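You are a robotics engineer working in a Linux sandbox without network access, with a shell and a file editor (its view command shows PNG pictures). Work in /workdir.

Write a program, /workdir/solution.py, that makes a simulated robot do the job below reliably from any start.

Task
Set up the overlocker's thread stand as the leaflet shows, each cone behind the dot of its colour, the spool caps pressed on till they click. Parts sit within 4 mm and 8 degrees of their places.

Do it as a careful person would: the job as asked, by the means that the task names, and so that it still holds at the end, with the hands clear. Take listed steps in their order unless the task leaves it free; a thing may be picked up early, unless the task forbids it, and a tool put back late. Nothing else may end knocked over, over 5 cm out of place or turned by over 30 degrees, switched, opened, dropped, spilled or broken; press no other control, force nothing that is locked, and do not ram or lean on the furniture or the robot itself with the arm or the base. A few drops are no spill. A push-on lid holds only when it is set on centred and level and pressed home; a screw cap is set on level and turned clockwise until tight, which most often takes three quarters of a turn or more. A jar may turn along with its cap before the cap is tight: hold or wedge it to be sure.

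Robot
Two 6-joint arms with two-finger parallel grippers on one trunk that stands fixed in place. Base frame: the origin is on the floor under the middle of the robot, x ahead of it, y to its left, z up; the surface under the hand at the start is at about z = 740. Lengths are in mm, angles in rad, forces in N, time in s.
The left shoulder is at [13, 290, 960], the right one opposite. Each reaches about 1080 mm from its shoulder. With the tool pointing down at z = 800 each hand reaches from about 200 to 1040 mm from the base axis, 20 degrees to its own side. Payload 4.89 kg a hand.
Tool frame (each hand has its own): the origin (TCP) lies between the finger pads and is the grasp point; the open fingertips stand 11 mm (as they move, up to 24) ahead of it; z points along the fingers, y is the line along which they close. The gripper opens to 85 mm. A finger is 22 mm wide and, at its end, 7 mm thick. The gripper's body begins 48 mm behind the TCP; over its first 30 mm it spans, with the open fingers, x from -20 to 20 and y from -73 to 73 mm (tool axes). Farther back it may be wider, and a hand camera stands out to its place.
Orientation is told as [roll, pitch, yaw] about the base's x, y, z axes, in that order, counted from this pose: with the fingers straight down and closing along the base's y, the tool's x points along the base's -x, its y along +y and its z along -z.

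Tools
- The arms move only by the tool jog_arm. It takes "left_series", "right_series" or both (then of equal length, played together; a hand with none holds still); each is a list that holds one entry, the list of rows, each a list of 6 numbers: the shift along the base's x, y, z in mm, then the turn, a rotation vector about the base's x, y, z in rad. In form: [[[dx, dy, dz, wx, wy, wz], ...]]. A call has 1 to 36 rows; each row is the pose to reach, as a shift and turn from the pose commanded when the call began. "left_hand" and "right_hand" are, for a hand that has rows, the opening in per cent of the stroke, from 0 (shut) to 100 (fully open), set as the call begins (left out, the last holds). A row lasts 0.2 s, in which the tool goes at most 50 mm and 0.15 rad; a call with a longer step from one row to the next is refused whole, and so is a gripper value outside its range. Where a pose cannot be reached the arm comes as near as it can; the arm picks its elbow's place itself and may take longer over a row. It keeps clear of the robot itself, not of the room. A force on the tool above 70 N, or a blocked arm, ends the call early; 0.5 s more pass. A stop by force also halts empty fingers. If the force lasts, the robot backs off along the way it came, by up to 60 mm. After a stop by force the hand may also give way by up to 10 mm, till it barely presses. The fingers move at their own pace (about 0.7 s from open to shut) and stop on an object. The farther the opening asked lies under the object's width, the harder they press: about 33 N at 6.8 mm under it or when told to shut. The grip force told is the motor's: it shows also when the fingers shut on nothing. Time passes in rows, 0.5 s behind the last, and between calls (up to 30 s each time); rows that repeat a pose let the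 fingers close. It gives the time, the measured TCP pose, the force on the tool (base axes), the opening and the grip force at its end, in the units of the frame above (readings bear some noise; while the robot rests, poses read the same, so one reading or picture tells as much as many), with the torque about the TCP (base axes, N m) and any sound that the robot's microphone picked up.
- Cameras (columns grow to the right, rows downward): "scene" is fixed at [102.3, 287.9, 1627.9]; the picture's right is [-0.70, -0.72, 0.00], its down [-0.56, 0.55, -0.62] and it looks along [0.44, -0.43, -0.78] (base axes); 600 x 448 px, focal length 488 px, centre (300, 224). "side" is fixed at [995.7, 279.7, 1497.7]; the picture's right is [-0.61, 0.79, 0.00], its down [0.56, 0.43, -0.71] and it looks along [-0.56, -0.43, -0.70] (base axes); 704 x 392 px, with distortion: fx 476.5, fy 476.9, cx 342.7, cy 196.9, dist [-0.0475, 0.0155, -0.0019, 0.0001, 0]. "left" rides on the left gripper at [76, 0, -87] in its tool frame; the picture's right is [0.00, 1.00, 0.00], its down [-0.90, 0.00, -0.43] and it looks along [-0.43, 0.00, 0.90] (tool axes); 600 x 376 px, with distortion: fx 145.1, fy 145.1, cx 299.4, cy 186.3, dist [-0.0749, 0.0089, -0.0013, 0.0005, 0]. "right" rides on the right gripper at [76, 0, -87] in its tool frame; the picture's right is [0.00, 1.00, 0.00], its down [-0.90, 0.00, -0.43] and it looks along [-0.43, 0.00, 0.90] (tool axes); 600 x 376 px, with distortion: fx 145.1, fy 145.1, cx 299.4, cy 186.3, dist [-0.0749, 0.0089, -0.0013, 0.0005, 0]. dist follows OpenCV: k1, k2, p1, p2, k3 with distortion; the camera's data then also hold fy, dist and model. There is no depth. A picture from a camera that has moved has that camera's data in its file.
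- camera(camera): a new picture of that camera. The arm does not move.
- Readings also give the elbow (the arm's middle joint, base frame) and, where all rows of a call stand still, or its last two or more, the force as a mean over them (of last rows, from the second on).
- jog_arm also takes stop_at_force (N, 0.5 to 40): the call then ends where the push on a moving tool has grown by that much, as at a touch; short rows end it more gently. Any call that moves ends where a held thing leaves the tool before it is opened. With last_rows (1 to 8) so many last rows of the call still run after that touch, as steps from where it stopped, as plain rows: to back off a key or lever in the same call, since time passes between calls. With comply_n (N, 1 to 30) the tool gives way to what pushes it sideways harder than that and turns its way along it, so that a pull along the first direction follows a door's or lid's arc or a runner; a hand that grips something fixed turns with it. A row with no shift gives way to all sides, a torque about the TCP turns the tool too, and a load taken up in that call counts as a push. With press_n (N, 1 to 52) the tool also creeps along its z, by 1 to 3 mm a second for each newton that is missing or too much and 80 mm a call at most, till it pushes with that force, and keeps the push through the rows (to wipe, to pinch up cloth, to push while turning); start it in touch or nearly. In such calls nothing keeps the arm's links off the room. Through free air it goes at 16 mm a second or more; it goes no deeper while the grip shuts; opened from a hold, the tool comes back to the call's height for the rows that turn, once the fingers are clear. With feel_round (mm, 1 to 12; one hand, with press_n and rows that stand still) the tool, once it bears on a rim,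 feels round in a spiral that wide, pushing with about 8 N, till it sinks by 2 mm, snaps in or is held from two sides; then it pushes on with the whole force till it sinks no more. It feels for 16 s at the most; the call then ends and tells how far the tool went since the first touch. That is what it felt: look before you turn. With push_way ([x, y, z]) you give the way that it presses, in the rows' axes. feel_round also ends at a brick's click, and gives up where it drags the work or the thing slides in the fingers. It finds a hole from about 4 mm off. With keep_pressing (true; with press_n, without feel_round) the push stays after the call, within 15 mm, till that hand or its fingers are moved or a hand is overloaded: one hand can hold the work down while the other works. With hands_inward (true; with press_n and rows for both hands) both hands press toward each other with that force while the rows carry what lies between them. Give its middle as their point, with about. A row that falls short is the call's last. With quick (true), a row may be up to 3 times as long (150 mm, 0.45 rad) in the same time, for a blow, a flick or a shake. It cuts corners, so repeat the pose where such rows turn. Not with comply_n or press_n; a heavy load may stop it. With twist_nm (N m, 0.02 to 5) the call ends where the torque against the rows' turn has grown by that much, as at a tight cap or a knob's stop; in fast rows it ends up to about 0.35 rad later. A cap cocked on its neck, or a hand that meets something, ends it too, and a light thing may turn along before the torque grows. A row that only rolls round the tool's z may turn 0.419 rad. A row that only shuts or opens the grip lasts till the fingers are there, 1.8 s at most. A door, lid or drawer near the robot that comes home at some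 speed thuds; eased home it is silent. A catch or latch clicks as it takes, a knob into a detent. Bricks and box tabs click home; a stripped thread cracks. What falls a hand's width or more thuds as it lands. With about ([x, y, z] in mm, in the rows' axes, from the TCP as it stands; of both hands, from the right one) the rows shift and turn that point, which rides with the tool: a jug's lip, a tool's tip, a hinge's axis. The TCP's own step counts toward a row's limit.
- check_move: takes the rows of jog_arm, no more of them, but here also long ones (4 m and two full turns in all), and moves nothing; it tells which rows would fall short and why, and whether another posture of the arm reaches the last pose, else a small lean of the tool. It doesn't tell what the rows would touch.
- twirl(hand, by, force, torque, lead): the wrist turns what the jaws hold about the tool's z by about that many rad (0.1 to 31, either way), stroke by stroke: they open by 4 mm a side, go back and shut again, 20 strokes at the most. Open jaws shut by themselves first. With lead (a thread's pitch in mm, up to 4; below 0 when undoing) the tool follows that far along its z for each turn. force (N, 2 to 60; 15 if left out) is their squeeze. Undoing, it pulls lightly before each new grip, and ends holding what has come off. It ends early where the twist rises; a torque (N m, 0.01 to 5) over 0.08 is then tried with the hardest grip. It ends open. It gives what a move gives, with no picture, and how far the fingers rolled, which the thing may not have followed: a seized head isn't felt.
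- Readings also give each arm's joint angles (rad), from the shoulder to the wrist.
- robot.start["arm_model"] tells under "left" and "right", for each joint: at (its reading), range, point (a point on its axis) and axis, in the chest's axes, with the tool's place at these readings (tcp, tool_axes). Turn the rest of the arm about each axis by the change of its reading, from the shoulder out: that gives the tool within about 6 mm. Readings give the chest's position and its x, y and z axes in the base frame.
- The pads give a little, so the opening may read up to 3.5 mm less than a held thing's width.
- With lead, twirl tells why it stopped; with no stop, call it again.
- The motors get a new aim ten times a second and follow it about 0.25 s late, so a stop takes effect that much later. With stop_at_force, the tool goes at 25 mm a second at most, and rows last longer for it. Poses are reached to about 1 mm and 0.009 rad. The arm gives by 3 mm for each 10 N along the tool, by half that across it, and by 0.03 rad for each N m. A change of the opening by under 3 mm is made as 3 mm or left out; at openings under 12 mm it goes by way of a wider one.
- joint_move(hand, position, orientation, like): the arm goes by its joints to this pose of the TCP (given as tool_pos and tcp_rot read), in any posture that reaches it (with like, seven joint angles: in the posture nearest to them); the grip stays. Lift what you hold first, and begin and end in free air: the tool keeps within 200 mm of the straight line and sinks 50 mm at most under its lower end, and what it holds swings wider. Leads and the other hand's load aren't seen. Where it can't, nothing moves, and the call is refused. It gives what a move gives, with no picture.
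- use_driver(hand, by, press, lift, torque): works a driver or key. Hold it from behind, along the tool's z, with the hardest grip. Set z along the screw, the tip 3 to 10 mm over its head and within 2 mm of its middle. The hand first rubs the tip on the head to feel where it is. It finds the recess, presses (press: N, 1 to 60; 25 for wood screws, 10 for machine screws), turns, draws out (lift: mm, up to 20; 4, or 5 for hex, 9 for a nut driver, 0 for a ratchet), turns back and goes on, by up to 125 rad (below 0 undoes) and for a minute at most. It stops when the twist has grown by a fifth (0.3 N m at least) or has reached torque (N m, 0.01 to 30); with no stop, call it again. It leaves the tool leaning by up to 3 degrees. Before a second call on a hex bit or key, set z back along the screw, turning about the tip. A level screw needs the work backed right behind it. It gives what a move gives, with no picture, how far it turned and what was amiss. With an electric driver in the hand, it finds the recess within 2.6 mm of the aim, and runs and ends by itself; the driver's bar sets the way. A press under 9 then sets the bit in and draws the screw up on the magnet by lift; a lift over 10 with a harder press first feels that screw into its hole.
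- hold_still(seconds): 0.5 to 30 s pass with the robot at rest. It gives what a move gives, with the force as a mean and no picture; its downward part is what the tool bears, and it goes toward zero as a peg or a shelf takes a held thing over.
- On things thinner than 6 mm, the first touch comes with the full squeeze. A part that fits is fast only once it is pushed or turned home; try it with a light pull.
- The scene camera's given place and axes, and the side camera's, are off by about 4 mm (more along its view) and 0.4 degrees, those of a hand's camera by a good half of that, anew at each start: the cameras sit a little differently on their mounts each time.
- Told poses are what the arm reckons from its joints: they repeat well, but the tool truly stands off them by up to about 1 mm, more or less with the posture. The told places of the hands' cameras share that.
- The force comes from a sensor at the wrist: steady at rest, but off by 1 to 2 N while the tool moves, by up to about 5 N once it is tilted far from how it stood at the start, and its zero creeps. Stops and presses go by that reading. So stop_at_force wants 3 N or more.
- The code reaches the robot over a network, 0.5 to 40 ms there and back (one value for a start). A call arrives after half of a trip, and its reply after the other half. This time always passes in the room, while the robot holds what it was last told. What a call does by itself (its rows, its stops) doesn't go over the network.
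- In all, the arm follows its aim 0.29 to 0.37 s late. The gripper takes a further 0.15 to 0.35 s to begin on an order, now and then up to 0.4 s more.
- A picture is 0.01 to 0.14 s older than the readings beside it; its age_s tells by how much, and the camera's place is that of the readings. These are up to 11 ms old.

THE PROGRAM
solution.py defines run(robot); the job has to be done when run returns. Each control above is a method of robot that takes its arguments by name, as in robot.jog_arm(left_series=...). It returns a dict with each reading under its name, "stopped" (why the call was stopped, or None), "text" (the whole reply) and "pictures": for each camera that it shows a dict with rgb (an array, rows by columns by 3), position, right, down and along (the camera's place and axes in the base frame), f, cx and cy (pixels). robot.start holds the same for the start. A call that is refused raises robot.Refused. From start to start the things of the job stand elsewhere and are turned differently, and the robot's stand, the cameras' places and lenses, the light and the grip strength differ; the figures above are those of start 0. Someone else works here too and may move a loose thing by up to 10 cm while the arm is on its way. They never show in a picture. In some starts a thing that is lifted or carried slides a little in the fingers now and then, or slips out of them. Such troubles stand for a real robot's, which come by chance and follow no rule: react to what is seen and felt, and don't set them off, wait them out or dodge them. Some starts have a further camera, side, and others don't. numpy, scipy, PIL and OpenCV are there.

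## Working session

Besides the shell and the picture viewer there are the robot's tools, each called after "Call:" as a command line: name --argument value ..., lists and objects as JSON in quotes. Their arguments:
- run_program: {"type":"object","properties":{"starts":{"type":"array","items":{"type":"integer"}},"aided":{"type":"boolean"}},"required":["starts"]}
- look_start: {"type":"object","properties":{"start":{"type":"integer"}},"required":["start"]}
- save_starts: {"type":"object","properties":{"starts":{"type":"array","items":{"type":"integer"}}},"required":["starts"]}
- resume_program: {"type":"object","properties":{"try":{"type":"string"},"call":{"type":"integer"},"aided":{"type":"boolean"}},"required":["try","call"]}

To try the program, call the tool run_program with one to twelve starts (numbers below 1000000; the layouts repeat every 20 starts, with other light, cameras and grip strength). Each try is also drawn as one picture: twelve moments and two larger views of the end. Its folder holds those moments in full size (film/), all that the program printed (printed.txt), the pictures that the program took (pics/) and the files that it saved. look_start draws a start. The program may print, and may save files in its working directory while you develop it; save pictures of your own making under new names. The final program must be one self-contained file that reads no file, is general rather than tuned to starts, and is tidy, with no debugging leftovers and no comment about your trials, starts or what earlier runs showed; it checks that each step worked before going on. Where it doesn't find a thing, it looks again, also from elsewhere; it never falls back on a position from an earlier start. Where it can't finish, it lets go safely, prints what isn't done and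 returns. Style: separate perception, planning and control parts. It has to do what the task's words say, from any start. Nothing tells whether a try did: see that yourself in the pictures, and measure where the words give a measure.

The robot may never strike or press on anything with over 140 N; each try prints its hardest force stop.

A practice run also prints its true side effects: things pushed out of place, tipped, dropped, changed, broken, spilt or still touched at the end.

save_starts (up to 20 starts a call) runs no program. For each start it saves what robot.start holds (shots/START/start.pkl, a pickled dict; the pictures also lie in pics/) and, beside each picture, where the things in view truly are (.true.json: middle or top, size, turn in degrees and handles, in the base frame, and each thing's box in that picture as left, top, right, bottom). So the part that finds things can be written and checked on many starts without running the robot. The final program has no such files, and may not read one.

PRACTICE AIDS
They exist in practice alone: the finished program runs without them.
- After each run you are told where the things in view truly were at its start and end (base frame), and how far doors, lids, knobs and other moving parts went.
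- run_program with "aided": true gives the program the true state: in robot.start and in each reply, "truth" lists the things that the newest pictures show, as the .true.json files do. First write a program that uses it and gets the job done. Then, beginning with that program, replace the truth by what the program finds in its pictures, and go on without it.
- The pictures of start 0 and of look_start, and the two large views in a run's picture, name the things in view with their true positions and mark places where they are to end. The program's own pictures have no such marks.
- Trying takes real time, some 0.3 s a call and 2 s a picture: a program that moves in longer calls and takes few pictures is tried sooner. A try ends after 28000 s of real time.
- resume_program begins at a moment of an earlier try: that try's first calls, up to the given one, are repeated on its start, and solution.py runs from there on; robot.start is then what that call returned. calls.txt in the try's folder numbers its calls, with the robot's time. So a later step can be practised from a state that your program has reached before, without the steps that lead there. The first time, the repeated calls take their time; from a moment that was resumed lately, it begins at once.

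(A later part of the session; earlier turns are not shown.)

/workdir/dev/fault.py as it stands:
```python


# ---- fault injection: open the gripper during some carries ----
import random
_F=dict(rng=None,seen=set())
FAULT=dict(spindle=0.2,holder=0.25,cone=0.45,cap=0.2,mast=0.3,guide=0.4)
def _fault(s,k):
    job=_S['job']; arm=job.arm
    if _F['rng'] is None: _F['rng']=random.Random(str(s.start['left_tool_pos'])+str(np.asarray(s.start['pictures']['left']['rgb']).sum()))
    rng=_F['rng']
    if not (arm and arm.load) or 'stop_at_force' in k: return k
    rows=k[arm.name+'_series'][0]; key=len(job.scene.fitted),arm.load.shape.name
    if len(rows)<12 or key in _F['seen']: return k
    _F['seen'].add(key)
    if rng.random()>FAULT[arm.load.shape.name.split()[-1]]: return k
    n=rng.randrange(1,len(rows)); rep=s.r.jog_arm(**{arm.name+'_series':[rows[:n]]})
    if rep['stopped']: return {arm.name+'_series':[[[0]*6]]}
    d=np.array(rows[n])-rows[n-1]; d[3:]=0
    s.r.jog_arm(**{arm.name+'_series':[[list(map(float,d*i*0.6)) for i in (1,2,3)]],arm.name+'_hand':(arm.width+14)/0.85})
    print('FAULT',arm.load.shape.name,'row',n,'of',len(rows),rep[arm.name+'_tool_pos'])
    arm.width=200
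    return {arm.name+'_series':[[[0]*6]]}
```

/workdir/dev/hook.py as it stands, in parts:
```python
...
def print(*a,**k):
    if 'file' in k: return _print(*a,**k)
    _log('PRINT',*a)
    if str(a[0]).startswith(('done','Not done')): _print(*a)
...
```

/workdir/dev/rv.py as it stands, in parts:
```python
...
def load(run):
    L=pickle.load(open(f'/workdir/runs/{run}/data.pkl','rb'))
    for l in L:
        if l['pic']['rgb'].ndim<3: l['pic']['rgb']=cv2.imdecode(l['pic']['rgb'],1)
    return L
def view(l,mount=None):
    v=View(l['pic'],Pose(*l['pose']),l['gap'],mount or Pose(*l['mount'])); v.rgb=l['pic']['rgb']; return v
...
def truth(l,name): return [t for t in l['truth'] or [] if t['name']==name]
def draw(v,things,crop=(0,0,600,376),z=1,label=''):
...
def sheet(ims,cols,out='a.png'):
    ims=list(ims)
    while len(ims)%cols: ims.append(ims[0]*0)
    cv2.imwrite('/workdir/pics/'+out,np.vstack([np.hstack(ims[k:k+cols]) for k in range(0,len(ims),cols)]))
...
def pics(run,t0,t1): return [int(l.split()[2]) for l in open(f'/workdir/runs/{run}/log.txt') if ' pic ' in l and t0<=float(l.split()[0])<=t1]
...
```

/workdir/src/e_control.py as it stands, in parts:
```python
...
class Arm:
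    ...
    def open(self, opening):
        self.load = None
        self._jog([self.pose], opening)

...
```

View /workdir/pics/a.png

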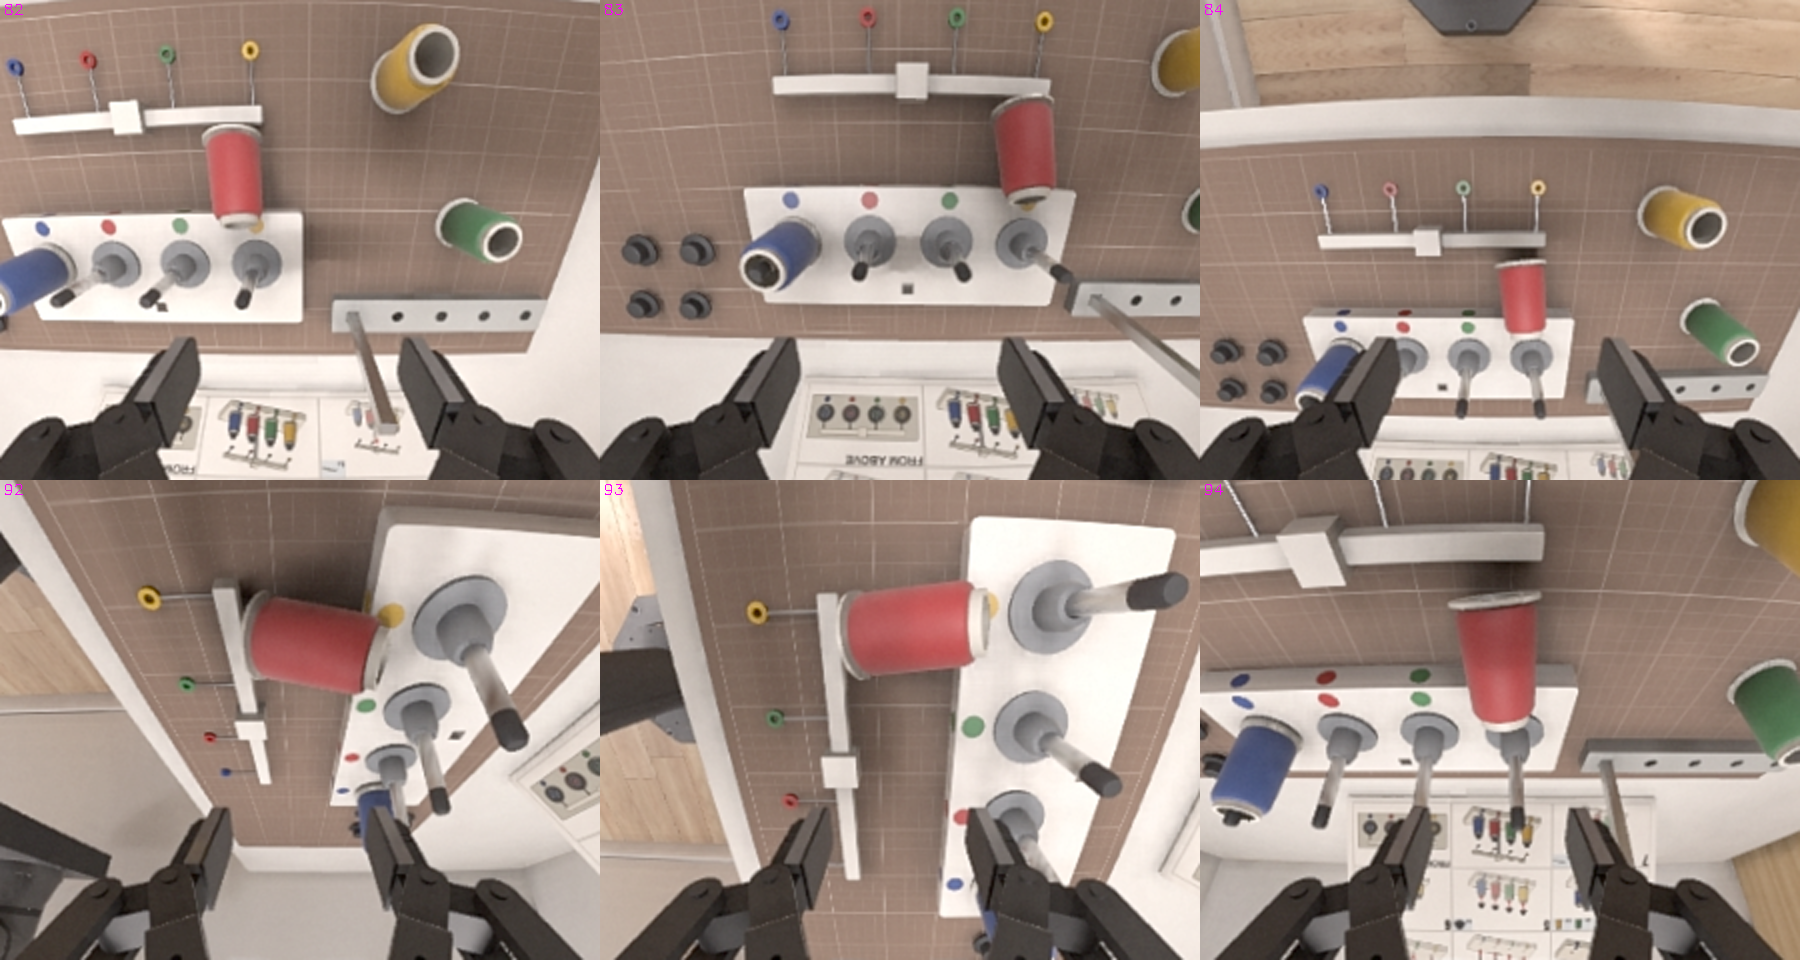

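```bash
cd /workdir && for r in 425 427 439; do t=$(grep "FAULT thread guide" runs/036_start$r/log.txt | cut -d' ' -f1); grep "FAULT thread guide" runs/036_start$r/log.txt; awk -v a=$t '$1>=a && $1<=a+130' runs/036_start$r/log.txt | grep "find_strays\|examine" | cut -c1-330; done; cat > /tmp/g.py <<'E'
exec(open('dev/rv.py').read())
ims=[]
for r in (425,427,439):
    run=f'036_start{r}'; t=[float(l.split()[0]) for l in open(f'runs/{run}/log.txt') if 'FAULT thread guide' in l][0]
    L=load(run); I=pics(run,t,t+40)
    print(I,[x for i in I for x in truth(L[i],'thread guide')][:1])
    ims+=[draw(view(L[i]),[],(150,80,450,290),2,f'{r} {i}') for i in I[:3]]
sheet(ims,3)
E
python /tmp/g.py
```

```text
1038.9 PRINT FAULT thread guide row 20 of 24 [570.0, -40.6, 950.2]
1059.4 find_strays  -> [thread guide@[563.4 -42.7 786.5] ax[  3   2 100] s0.28 (err [-1.6 -0.5  2.9] tilt 180)] cpu7.8
1079.2 find_strays  -> [thread guide@[576.  -39.3 782.9] ax[  0   0 100] s0.16 (err [-27.    2.7  -0.1] tilt 180)] cpu7.8
1102.4 find_strays  -> [thread guide@[316.3  16.9 750.4] ax[  0   0 100] s0.17 (err [-286.7   58.9  -32.6] tilt 180)] cpu7.6
1122.8 examine  -> thread guide@[565.  -42.  783.2] ax[  0   0 100] s0.26 (err [-38.   -0.1   0.2] tilt 180) cpu1.0
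1147.0 examine  -> thread guide@[316.9  19.  750.3] ax[  0   0 100] s0.07 (err [-286.1   60.8  -32.7] tilt 180) cpu0.6
1162.8 examine  -> thread guide@[575.4 -42.2 783.6] ax[  0   0 100] s0.15 (err [-27.6  -0.3   0.6] tilt 180) cpu0.9
992.0 PRINT FAULT thread guide row 20 of 24 [670.7, 8.2, 950.4]
1011.8 find_strays  -> [thread guide@[666.3   8.8 791.9] ax[19  0 98] s0.42 (err [ 3.9 -1.3  9.3] tilt 159), thread guide@[755.1 141.  775.8] ax[  0   0 100] s0.17 (err [ 55.1 130.7  -3.2] tilt 159)] cpu8.1
1031.7 examine  -> thread guide@[666.8   9.4 782.6] ax[  0   0 100] s0.31 (err [ 4.8 -0.7  3.6] tilt 159) cpu1.0
1045.2 find_strays  -> [thread guide@[667.3   9.5 781.4] ax[  0  -2 100] s0.22 (err [ 5.3 -0.5  2.4] tilt 159)] cpu8.1
1068.6 find_strays  -> [thread guide@[666.8   9.6 782.5] ax[  0   0 100] s0.21 (err [ 4.8 -0.4  3.5] tilt 159), thread guide@[416.9 -37.4 750.2] ax[  0   0 100] s0.16 (err [-283.1  -47.5  -28.8] tilt 159)] cpu8.4
1089.9 examine  -> thread guide@[666.7  10.1 782. ] ax[  0   0 100] s0.33 (err [ 4.7 -0.   3. ] tilt 159) cpu0.9
1105.1 examine  -> thread guide@[667.   10.3 782.3] ax[  0   0 100] s0.34 (err [-33.    0.4   3.3] tilt 159) cpu0.9
1121.3 examine  -> thread guide@[755.7 138.1 759.2] ax[  0   0 100] s0.08 (err [ 55.7 127.5 -19.8] tilt 159) cpu0.7
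1534.2 PRINT FAULT thread guide row 20 of 24 [819.4, -37.6, 951.2]
1558.3 find_strays  -> [] cpu7.1
1577.1 find_strays  -> [] cpu7.1
1600.1 find_strays  -> [] cpu7.4
1616.8 find_strays  -> [] cpu8.0
1636.4 find_strays  -> [] cpu7.1
1659.1 find_strays  -> [] cpu7.1
[158, 159, 160, 161, 162] [{'name': 'thread guide', 'centre': [584.0, -42.0, 783.0], 'size': [208.0, 61.0, 20.0], 'yaw': -90.0, 'tilt': 180, 'foot_top_z': [773.0, 793.0]}]
[151, 152, 153, 154, 155, 156] [{'name': 'thread guide', 'centre': [681.0, 10.0, 779.0], 'size': [208.0, 61.0, 20.0], 'yaw': -90.0, 'tilt': 159, 'foot_top_z': [759.0, 799.0]}]
[213, 214, 215, 216, 217] [{'name': 'thread guide', 'centre': [833.0, -42.0, 789.0], 'size': [208.0, 61.0, 20.0], 'yaw': -91.0, 'tilt': 172, 'foot_top_z': [765.0, 814.0]}]
```

```bash
cd /workdir && cat build.sh && wc -l src/*.py
```

```text
#!/bin/bash
# build.sh [dev|fault|scen]  -> solution.py
cd /workdir; cat src/[a-f]_*.py > solution.py
[ -n "$1" ] && cat dev/hook.py >> solution.py
[ "$1" = fault ] && cat dev/fault.py >> solution.py
[ "$1" = scen ] && cat dev/scen.py >> solution.py
python -c "import ast;ast.parse(open('solution.py').read())" && wc -l solution.py
   380 src/a_geometry.py
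   396 src/b_view.py
   319 src/c_scene.py
   405 src/d_plan.py
   149 src/e_control.py
   597 src/f_job.py
  2246 total
```

```bash
cd /workdir && cat src/a_geometry.py
```

```text
"""Sets up an overlocker's thread stand with a two-armed robot.

The order is the leaflet's: spindles, cone holders, cones, spool caps, mast, thread guide.
Lengths are in mm, angles in rad, forces in N.

  Geometry    poses and the shapes of the parts and of the hand
  Perception  finds the shapes in the hand cameras' pictures and measures their poses
  Planning    chooses grips and paths
  Control     moves the arms, by sight and by touch
  Job         the steps of the leaflet, their checks and the ways out of mishaps
"""
import collections
import contextlib
import copy
import functools
import itertools
import re
from dataclasses import dataclass

import cv2
import numpy as np
from scipy.ndimage import maximum_filter1d
from scipy.spatial import cKDTree
from scipy.spatial.transform import Rotation

# ======================================================================================
# Geometry
# ======================================================================================

X, Y, Z = np.eye(3)


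def unit(v):
    return v / np.maximum(np.linalg.norm(v, axis=-1, keepdims=True), 1e-9)


def turn(vector):
    return Rotation.from_rotvec(vector).as_matrix()


def turn_between(a, b):
    """The shortest turn that takes the direction a to the direction b."""
    axis = np.cross(a, b)
    if np.linalg.norm(axis) < 1e-6:
        axis = np.cross(a, X if abs(a[0]) < 0.9 else Y)
    return turn(unit(axis) * angle_between(a, b))


def angle_between(a, b):
    return float(np.arccos(np.clip(a @ b, -1, 1)))


def wrap(angle):
    return (angle + np.pi) % (2 * np.pi) - np.pi


class Pose:
    """A position p and a rotation matrix R."""

    def __init__(self, p=(0, 0, 0), R=np.eye(3)):
        self.p = np.array(p, float)
        self.R = np.array(R, float)

    def __mul__(self, other):
        return Pose(self.apply(other.p), self.R @ other.R)

    def apply(self, points):
        return np.asarray(points) @ self.R.T + self.p

    def local(self, points):
        return (np.asarray(points) - self.p) @ self.R

    def inverse(self):
        return Pose(-self.p @ self.R, self.R.T)

    def shifted(self, shift):
        return Pose(self.p + shift, self.R)

    def at_height(self, z):
        return Pose([self.p[0], self.p[1], z], self.R)

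    def turn_to(self, other):
        return Rotation.from_matrix(other.R @ self.R.T).as_rotvec()

    def toward(self, other, share):
        return Pose(self.p + share * (other.p - self.p), turn(share * self.turn_to(other)) @ self.R)

    @property
    def axis(self):
        return self.R[:, 2]

    @property
    def yaw(self):
        return float(np.arctan2(self.R[1, 0], self.R[0, 0]))


def line(a, b, step):
    """Evenly spread points between a and b, and the direction at each."""
    a, b = np.asarray(a, float), np.asarray(b, float)
    count = max(1, round(np.linalg.norm(b - a) / step))
    shares = (np.arange(count) + 0.5) / count
    return a + shares[:, None] * (b - a), np.tile(unit(b - a), (count, 1))


def ring(radius, height, count):
    """Evenly spread points on a circle round the z axis, and the direction at each."""
    angles = np.arange(count) * 2 * np.pi / count
    cos, sin = np.cos(angles), np.sin(angles)
    return (np.c_[radius * cos, radius * sin, np.full(count, height)],
            np.c_[-sin, cos, np.zeros(count)])


def stacked(pieces):
    """Joins a list of equally built tuples of arrays into one such tuple."""
    return tuple(np.concatenate(column) for column in zip(*pieces))


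class Lathe:
    """A solid turned round the z axis.

    The profile runs outward along the bottom, up the outside and back in, as rows of
    (radius, height, whether that corner shows as an edge, material up to the next corner).
    """
    CELL = 0.2

    def __init__(self, profile):
        corners = np.array([row[:2] for row in profile], float)
        self.faces = [(a, b, unit(np.array([b[1] - a[1], a[0] - b[0]])), row[3])
                      for a, b, row in zip(corners, np.roll(corners, -1, 0), profile)]
        self.rings = stacked([self._ring(row, self.faces[i - 1], self.faces[i])
                              for i, row in enumerate(profile)])
        radius, height = corners.max(0)
        self.low, self.high = np.array([-radius, -radius, 0]), np.array([radius, radius, height])
        section = np.zeros((int(height / self.CELL) + 12, int(radius / self.CELL) + 12), np.uint8)
        cv2.fillPoly(section, [np.round(corners / self.CELL + [0, 5]).astype(np.int32)], 1)
        self.section = cv2.erode(section, np.ones((5, 5), np.uint8)) > 0

    @staticmethod
    def _ring(corner, *faces):
        """A corner's points, their directions, its sharpness and the normals of the faces that meet there."""
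        radius, height, sharp, _ = corner
        points, ways = ring(radius, height, int(12 + 1.5 * radius))
        normals = [out * np.cross(ways, Z) + up * Z for _, _, (out, up), _ in faces]
        return points, ways, np.full(len(points), sharp), np.stack(normals, 1)

    def contains(self, points):
        rows, columns = self.section.shape
        column = (np.hypot(points[..., 0], points[..., 1]) / self.CELL + 0.5).astype(int)
        row = (points[..., 2] / self.CELL + 5.5).astype(int)
        return self.section[np.clip(row, 0, rows - 1), np.minimum(column, columns - 1)]

    def edges(self, eye):
        points, ways, sharp, normals = self.rings
        facing = (normals * (eye - points)[:, None]).sum(2) > 0
        shows = sharp | ((facing[:, 0] != facing[:, 1]) & (np.hypot(points[:, 0], points[:, 1]) > 6))
        found = [(points[shows], ways[shows])]
        distance, bearing = np.hypot(eye[0], eye[1]), np.arctan2(eye[1], eye[0])
        for (r0, h0), (r1, h1), (out, up), _ in self.faces:
            if out < 0.3 or abs(h1 - h0) < 4:
                continue
            cos = (out * r0 - up * (eye[2] - h0)) / (out * distance + 1e-9)
            if abs(cos) < 1:
                for angle in bearing + np.arccos(cos) * np.array([-1, 1]):
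                    way = np.array([np.cos(angle), np.sin(angle), 0])
                    found.append(line(r0 * way + h0 * Z, r1 * way + h1 * Z, 3))
        return stacked(found)

    def patches(self):
        for a, b, (out, up), material in self.faces:
            if material:
                for radius, height in line(a, b, 12)[0]:
                    points = ring(radius, height, 10)[0]
                    normals = out * unit(points * [1, 1, 0]) + up * Z
                    yield points, normals, np.full(len(points), material)


class Block:
    """A box along the axes."""

    def __init__(self, low, high, material=None, step=7):
        self.low, self.high = np.minimum(low, high) * 1.0, np.maximum(low, high) * 1.0
        self.material = material
        self.corners = np.array(list(itertools.product(*zip(self.low, self.high))))
        self.creases = stacked([line(a, b, min(step, np.linalg.norm(b - a) / 2))
                                for a, b in itertools.combinations(self.corners, 2)
                                if np.count_nonzero(a != b) == 1])

    def contains(self, points, margin=-0.3):
        return np.all((points > self.low - margin) & (points < self.high + margin), axis=-1)

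    def edges(self, eye):
        return self.creases

    def patches(self):
        if not self.material:
            return
        for axis, side in itertools.product(range(3), (-1, 1)):
            ticks = [line([a], [b], 25)[0][:, 0] for a, b in zip(self.low, self.high)]
            ticks[axis] = [self.high[axis] if side > 0 else self.low[axis]]
            points = np.array(list(itertools.product(*ticks)))
            yield (points, np.tile(side * np.eye(3)[axis], (len(points), 1)),
                   np.full(len(points), self.material))


class Wire(Block):
    """A box that takes up room but is too thin to show."""

    def edges(self, eye):
        return np.zeros((0, 3)), np.zeros((0, 3))


class Mark:
    """A round or square outline without bulk that faces up: a dot, a hole's mouth, an eye."""

    def __init__(self, middle, radius, material=None, square=False):
        self.low = self.high = np.array(middle, float)
        self.material = material
        if square:
            corners = radius * np.array([X + Y, Y - X, -X - Y, X - Y])
            points, ways = stacked([line(a, b, 3) for a, b in zip(corners, np.roll(corners, 1, 0))])
        else:
            points, ways = ring(radius, 0, 12)
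        self.creases = points + middle, ways

    def contains(self, points):
        return np.zeros(points.shape[:-1], bool)

    def edges(self, eye):
        return self.creases

    def patches(self):
        if self.material:
            points = self.low + 0.7 * (self.creases[0][::2] - self.low)
            yield points, np.tile(Z, (len(points), 1)), np.full(len(points), self.material)


class Shape:
    """The form of a thing. Its origin is the middle of its foot as it stands upright."""

    def __init__(self, name, solids, handling=None, step=3.0):
        self.name, self.solids, self.handling = name, solids, handling
        self.round = isinstance(solids[0], Lathe)
        self.low = np.min([solid.low for solid in solids], axis=0)
        self.high = np.max([solid.high for solid in solids], axis=0)
        self.height = self.high[2]
        self.middle = self.height / 2 * Z
        patches = [patch for solid in solids for patch in solid.patches()]
        self.patches = stacked(patches) if patches else None
        self.skin = self._skin(step)
        self.bulk = np.concatenate([self.skin * [share, share, 1] for share in
                                    ((1, 0.65, 0.3) if self.round and self.high[0] > 10 else (1,))])
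        self.radius = np.linalg.norm(self.skin - self.middle, axis=1).max()

    def contains(self, points):
        inside = np.zeros(points.shape[:-1], bool)
        near = np.all((points > self.low) & (points < self.high), axis=-1)
        inside[near] = np.any([solid.contains(points[near]) for solid in self.solids], axis=0)
        return inside

    def encloses(self, points):
        """Which points lie within the shape's box or, of a round one, its cylinder."""
        inside = np.all((points > self.low - 1) & (points < self.high + 1), axis=-1)
        if self.round:
            inside &= np.hypot(points[:, 0], points[:, 1]) < self.high[0] + 1
        return inside

    def edges(self, eye):
        """Points on the edges and outlines that an eye there may see, with their directions."""
        return stacked([solid.edges(eye) for solid in self.solids])

    def _skin(self, step):
        """Points spread over the surface."""
        points = []
        for solid in self.solids:
            if isinstance(solid, Lathe):
                for a, b, _, _ in solid.faces:
                    points += [ring(r, h, int(2 * r) + 1)[0] for r, h in [a, *line(a, b, step)[0]]]
            elif isinstance(solid, Block):
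                ticks = [np.linspace(a, b, int((b - a) / step) + 2)
                         for a, b in zip(solid.low, solid.high)]
                grid = np.stack(np.meshgrid(*ticks), -1).reshape(-1, 3)
                points.append(grid[~solid.contains(grid)])
            else:
                points.append(solid.creases[0])
        return np.concatenate(points)


@dataclass(frozen=True)
class Handling:
    """How a part is held, and how it behaves when it is let go."""
    lowest: float           # from above, the fingers come down to this height over its foot
    width: float            # what lies between the pads then
    waist: float            # from the side or from below it is held at this height
    girth: float            # what lies between the pads then
    spare: float            # the jaws open this much wider
    rests: tuple = ()       # the angles from upright at which it can lie
    rights: tuple = ()      # the angles from which it settles upright on the table
    symmetry: int = 24      # so many spins about its axis leave it the same
    sides: tuple = (0,)     # the different ways in which the jaws may close across it


COLOURS = ("blue", "red", "green", "yellow")
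SLOTS = (-96, -32, 32, 96)  # the places along the base's y; the dots lie toward its -x
SPINDLE_X, DOT_X, MAST_X = -8, -42, 36
BASE_HEIGHT, HOLE_DEPTH, MAT_THICKNESS = 24, 18, 9
RACK_HOLES = (-90, -45, 0, 45, 90)


def cone_shape(colour):
    return Shape(colour + " cone", [Lathe([
        (19, 0, True, "pale"), (22.6, 0, True, None), (22.6, 3, True, None), (18.5, 3, False, None),
        (19.9, 5, True, None), (20.5, 8, False, colour), (19, 56, False, colour),
        (14.6, 61, True, None), (15, 66, True, "pale"), (11.5, 66, True, None)])],
        Handling(34, 39.5, 33, 40.5, 22, rests=(1.64, np.pi), rights=(0, 0.2)))


BASE = Shape("base", [
    Block((-52, -135, 0), (52, 135, BASE_HEIGHT), "white"), Mark((MAST_X, 0, BASE_HEIGHT), 5.3, square=True),
    *[Mark((SPINDLE_X, y, BASE_HEIGHT), 5.4) for y in SLOTS],
    *[Mark((DOT_X, y, BASE_HEIGHT), 6.5, "coloured") for y in SLOTS]])
MAT = Shape("mat", [Block((-160, -400, 0), (160, 400, MAT_THICKNESS), "brown")], step=20)
RACK = Shape("rack", [Block((-18, -108, 0), (18, 108, 16), "metal"),
                      *[Mark((0, y, 16), 5.5) for y in RACK_HOLES]])
SPINDLE = Shape("spindle", [Lathe([     # the shaft's flanks mirror what it lies on, so it looks slim
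    (0, 0, False, None), (5, 0, False, None), (4.2, 0.1, True, "steel"), (4.2, 83.9, False, None),
    (5, 84, True, "dark"), (5, 96, True, "dark"), (0, 96, False, None)])],
    Handling(57, 10, 48, 10, 17, rests=(np.pi / 2,)))
HOLDER = Shape("cone holder", [Lathe([
    (5.3, 0, True, "grey"), (22, 0, True, None), (22, 4, True, "grey"), (10.8, 4, True, "grey"),
    (10.8, 17, False, "grey"), (8.5, 26, True, None), (5.3, 26, True, None)])],
    Handling(7, 21.6, 2, 44, 22, rests=(2.12, np.pi), rights=(0, 0.3, 0.6)))
CONES = {colour: cone_shape(colour) for colour in COLOURS}
CAP = Shape("spool cap", [Lathe([
    (6.3, 0, True, "dark"), (8.3, 0, False, "dark"), (11.6, 6.5, False, "dark"), (16, 6.5, True, None),
    (16, 9.5, False, "dark"), (9.5, 9.5, True, "dark"), (9.2, 22, False, "dark"), (0, 22, False, None),
    (0, 14, False, None), (5.2, 14, False, None)])],
    Handling(11.5, 20, 8.5, 32, 22, rests=(0.77, 2.03, np.pi), rights=(0, 0.35)))
MAST = Shape("mast", [Block((-5, -5, 0), (5, 5, 150), "steel", step=4)],
             Handling(112, 10, 75, 10, 17, rests=(np.pi / 2,), symmetry=4))
RODS = (SPINDLE, MAST)
GUIDE = Shape("thread guide", [
    Block((-11, -11, 0), (11, 11, 20), "white", step=4), Block((-6, -104, 0), (6, 104, 12), "white"),
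    *[Wire((-38, y - 1, 3), (-6, y + 1, 5)) for y in SLOTS],
    *[Mark((SPINDLE_X - MAST_X, y, 4), 5.5, "coloured") for y in SLOTS]],
    Handling(3, 22, 10, 22, 24, rights=(0,), symmetry=1, sides=(-np.pi / 2, np.pi / 2)))

DOWN = np.diag([-1.0, 1.0, -1.0])   # the tool's axes: fingers down, closing along the base's y
CAMERA = np.array([76.0, 0, -87])   # in the tool frame


def fingertip_depth(gap):
    """How far the fingertips stand ahead of the TCP; they swing on links 57 mm long."""
    return 24 - 57 + np.sqrt(57 ** 2 - (gap / 2 - 5.4) ** 2)


def hand_blocks(gap):
    """The fingers, their links and the palm, in the tool frame."""
    tip, half = fingertip_depth(gap), gap / 2
    blocks = [((-20, -40, -50), (20, 40, -85))]
    for side in (-1, 1):
        blocks += [((-11, side * half, tip), (11, side * (half + 7.5), tip - 8)),
                   ((-11, side * half, tip - 7), (11, side * (half + 14), tip - 40)),
                   ((-20, side * (half - 1), tip - 38), (20, side * (half + 20), -80)),
                   ((-14, side * (half + 10), tip - 40), (14, side * (half + 36), tip - 60)),
                   ((-20, side * 20, -48), (20, side * (0.3 * gap + 55), -85))]
    return [Block(low, high) for low, high in blocks]


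@functools.lru_cache(maxsize=None)
def hand_skin(gap):
    """Points all over the hand, its camera, its cable box and its wrist, in the tool frame."""
    behind = [Block((-42, -42, -76), (42, 42, -170)), Block((52, -23, -74), (106, 23, -122)),
              Block((-55, -18, -81), (-42, 18, -130)), Block((-58, -58, -170), (58, 58, -290))]
    return np.r_[Shape("fingers", hand_blocks(gap), step=7).skin, Shape("wrist", behind, step=12).skin]


def resting(shape, angle, yaw, level):
    """The shape tipped over by the angle and lying on that level, its middle over the origin."""
    rotation = turn(yaw * Z) @ turn(angle * Y)
    return Pose(np.r_[-(rotation @ shape.middle)[:2], level - (shape.skin @ rotation[2]).min()], rotation)
```

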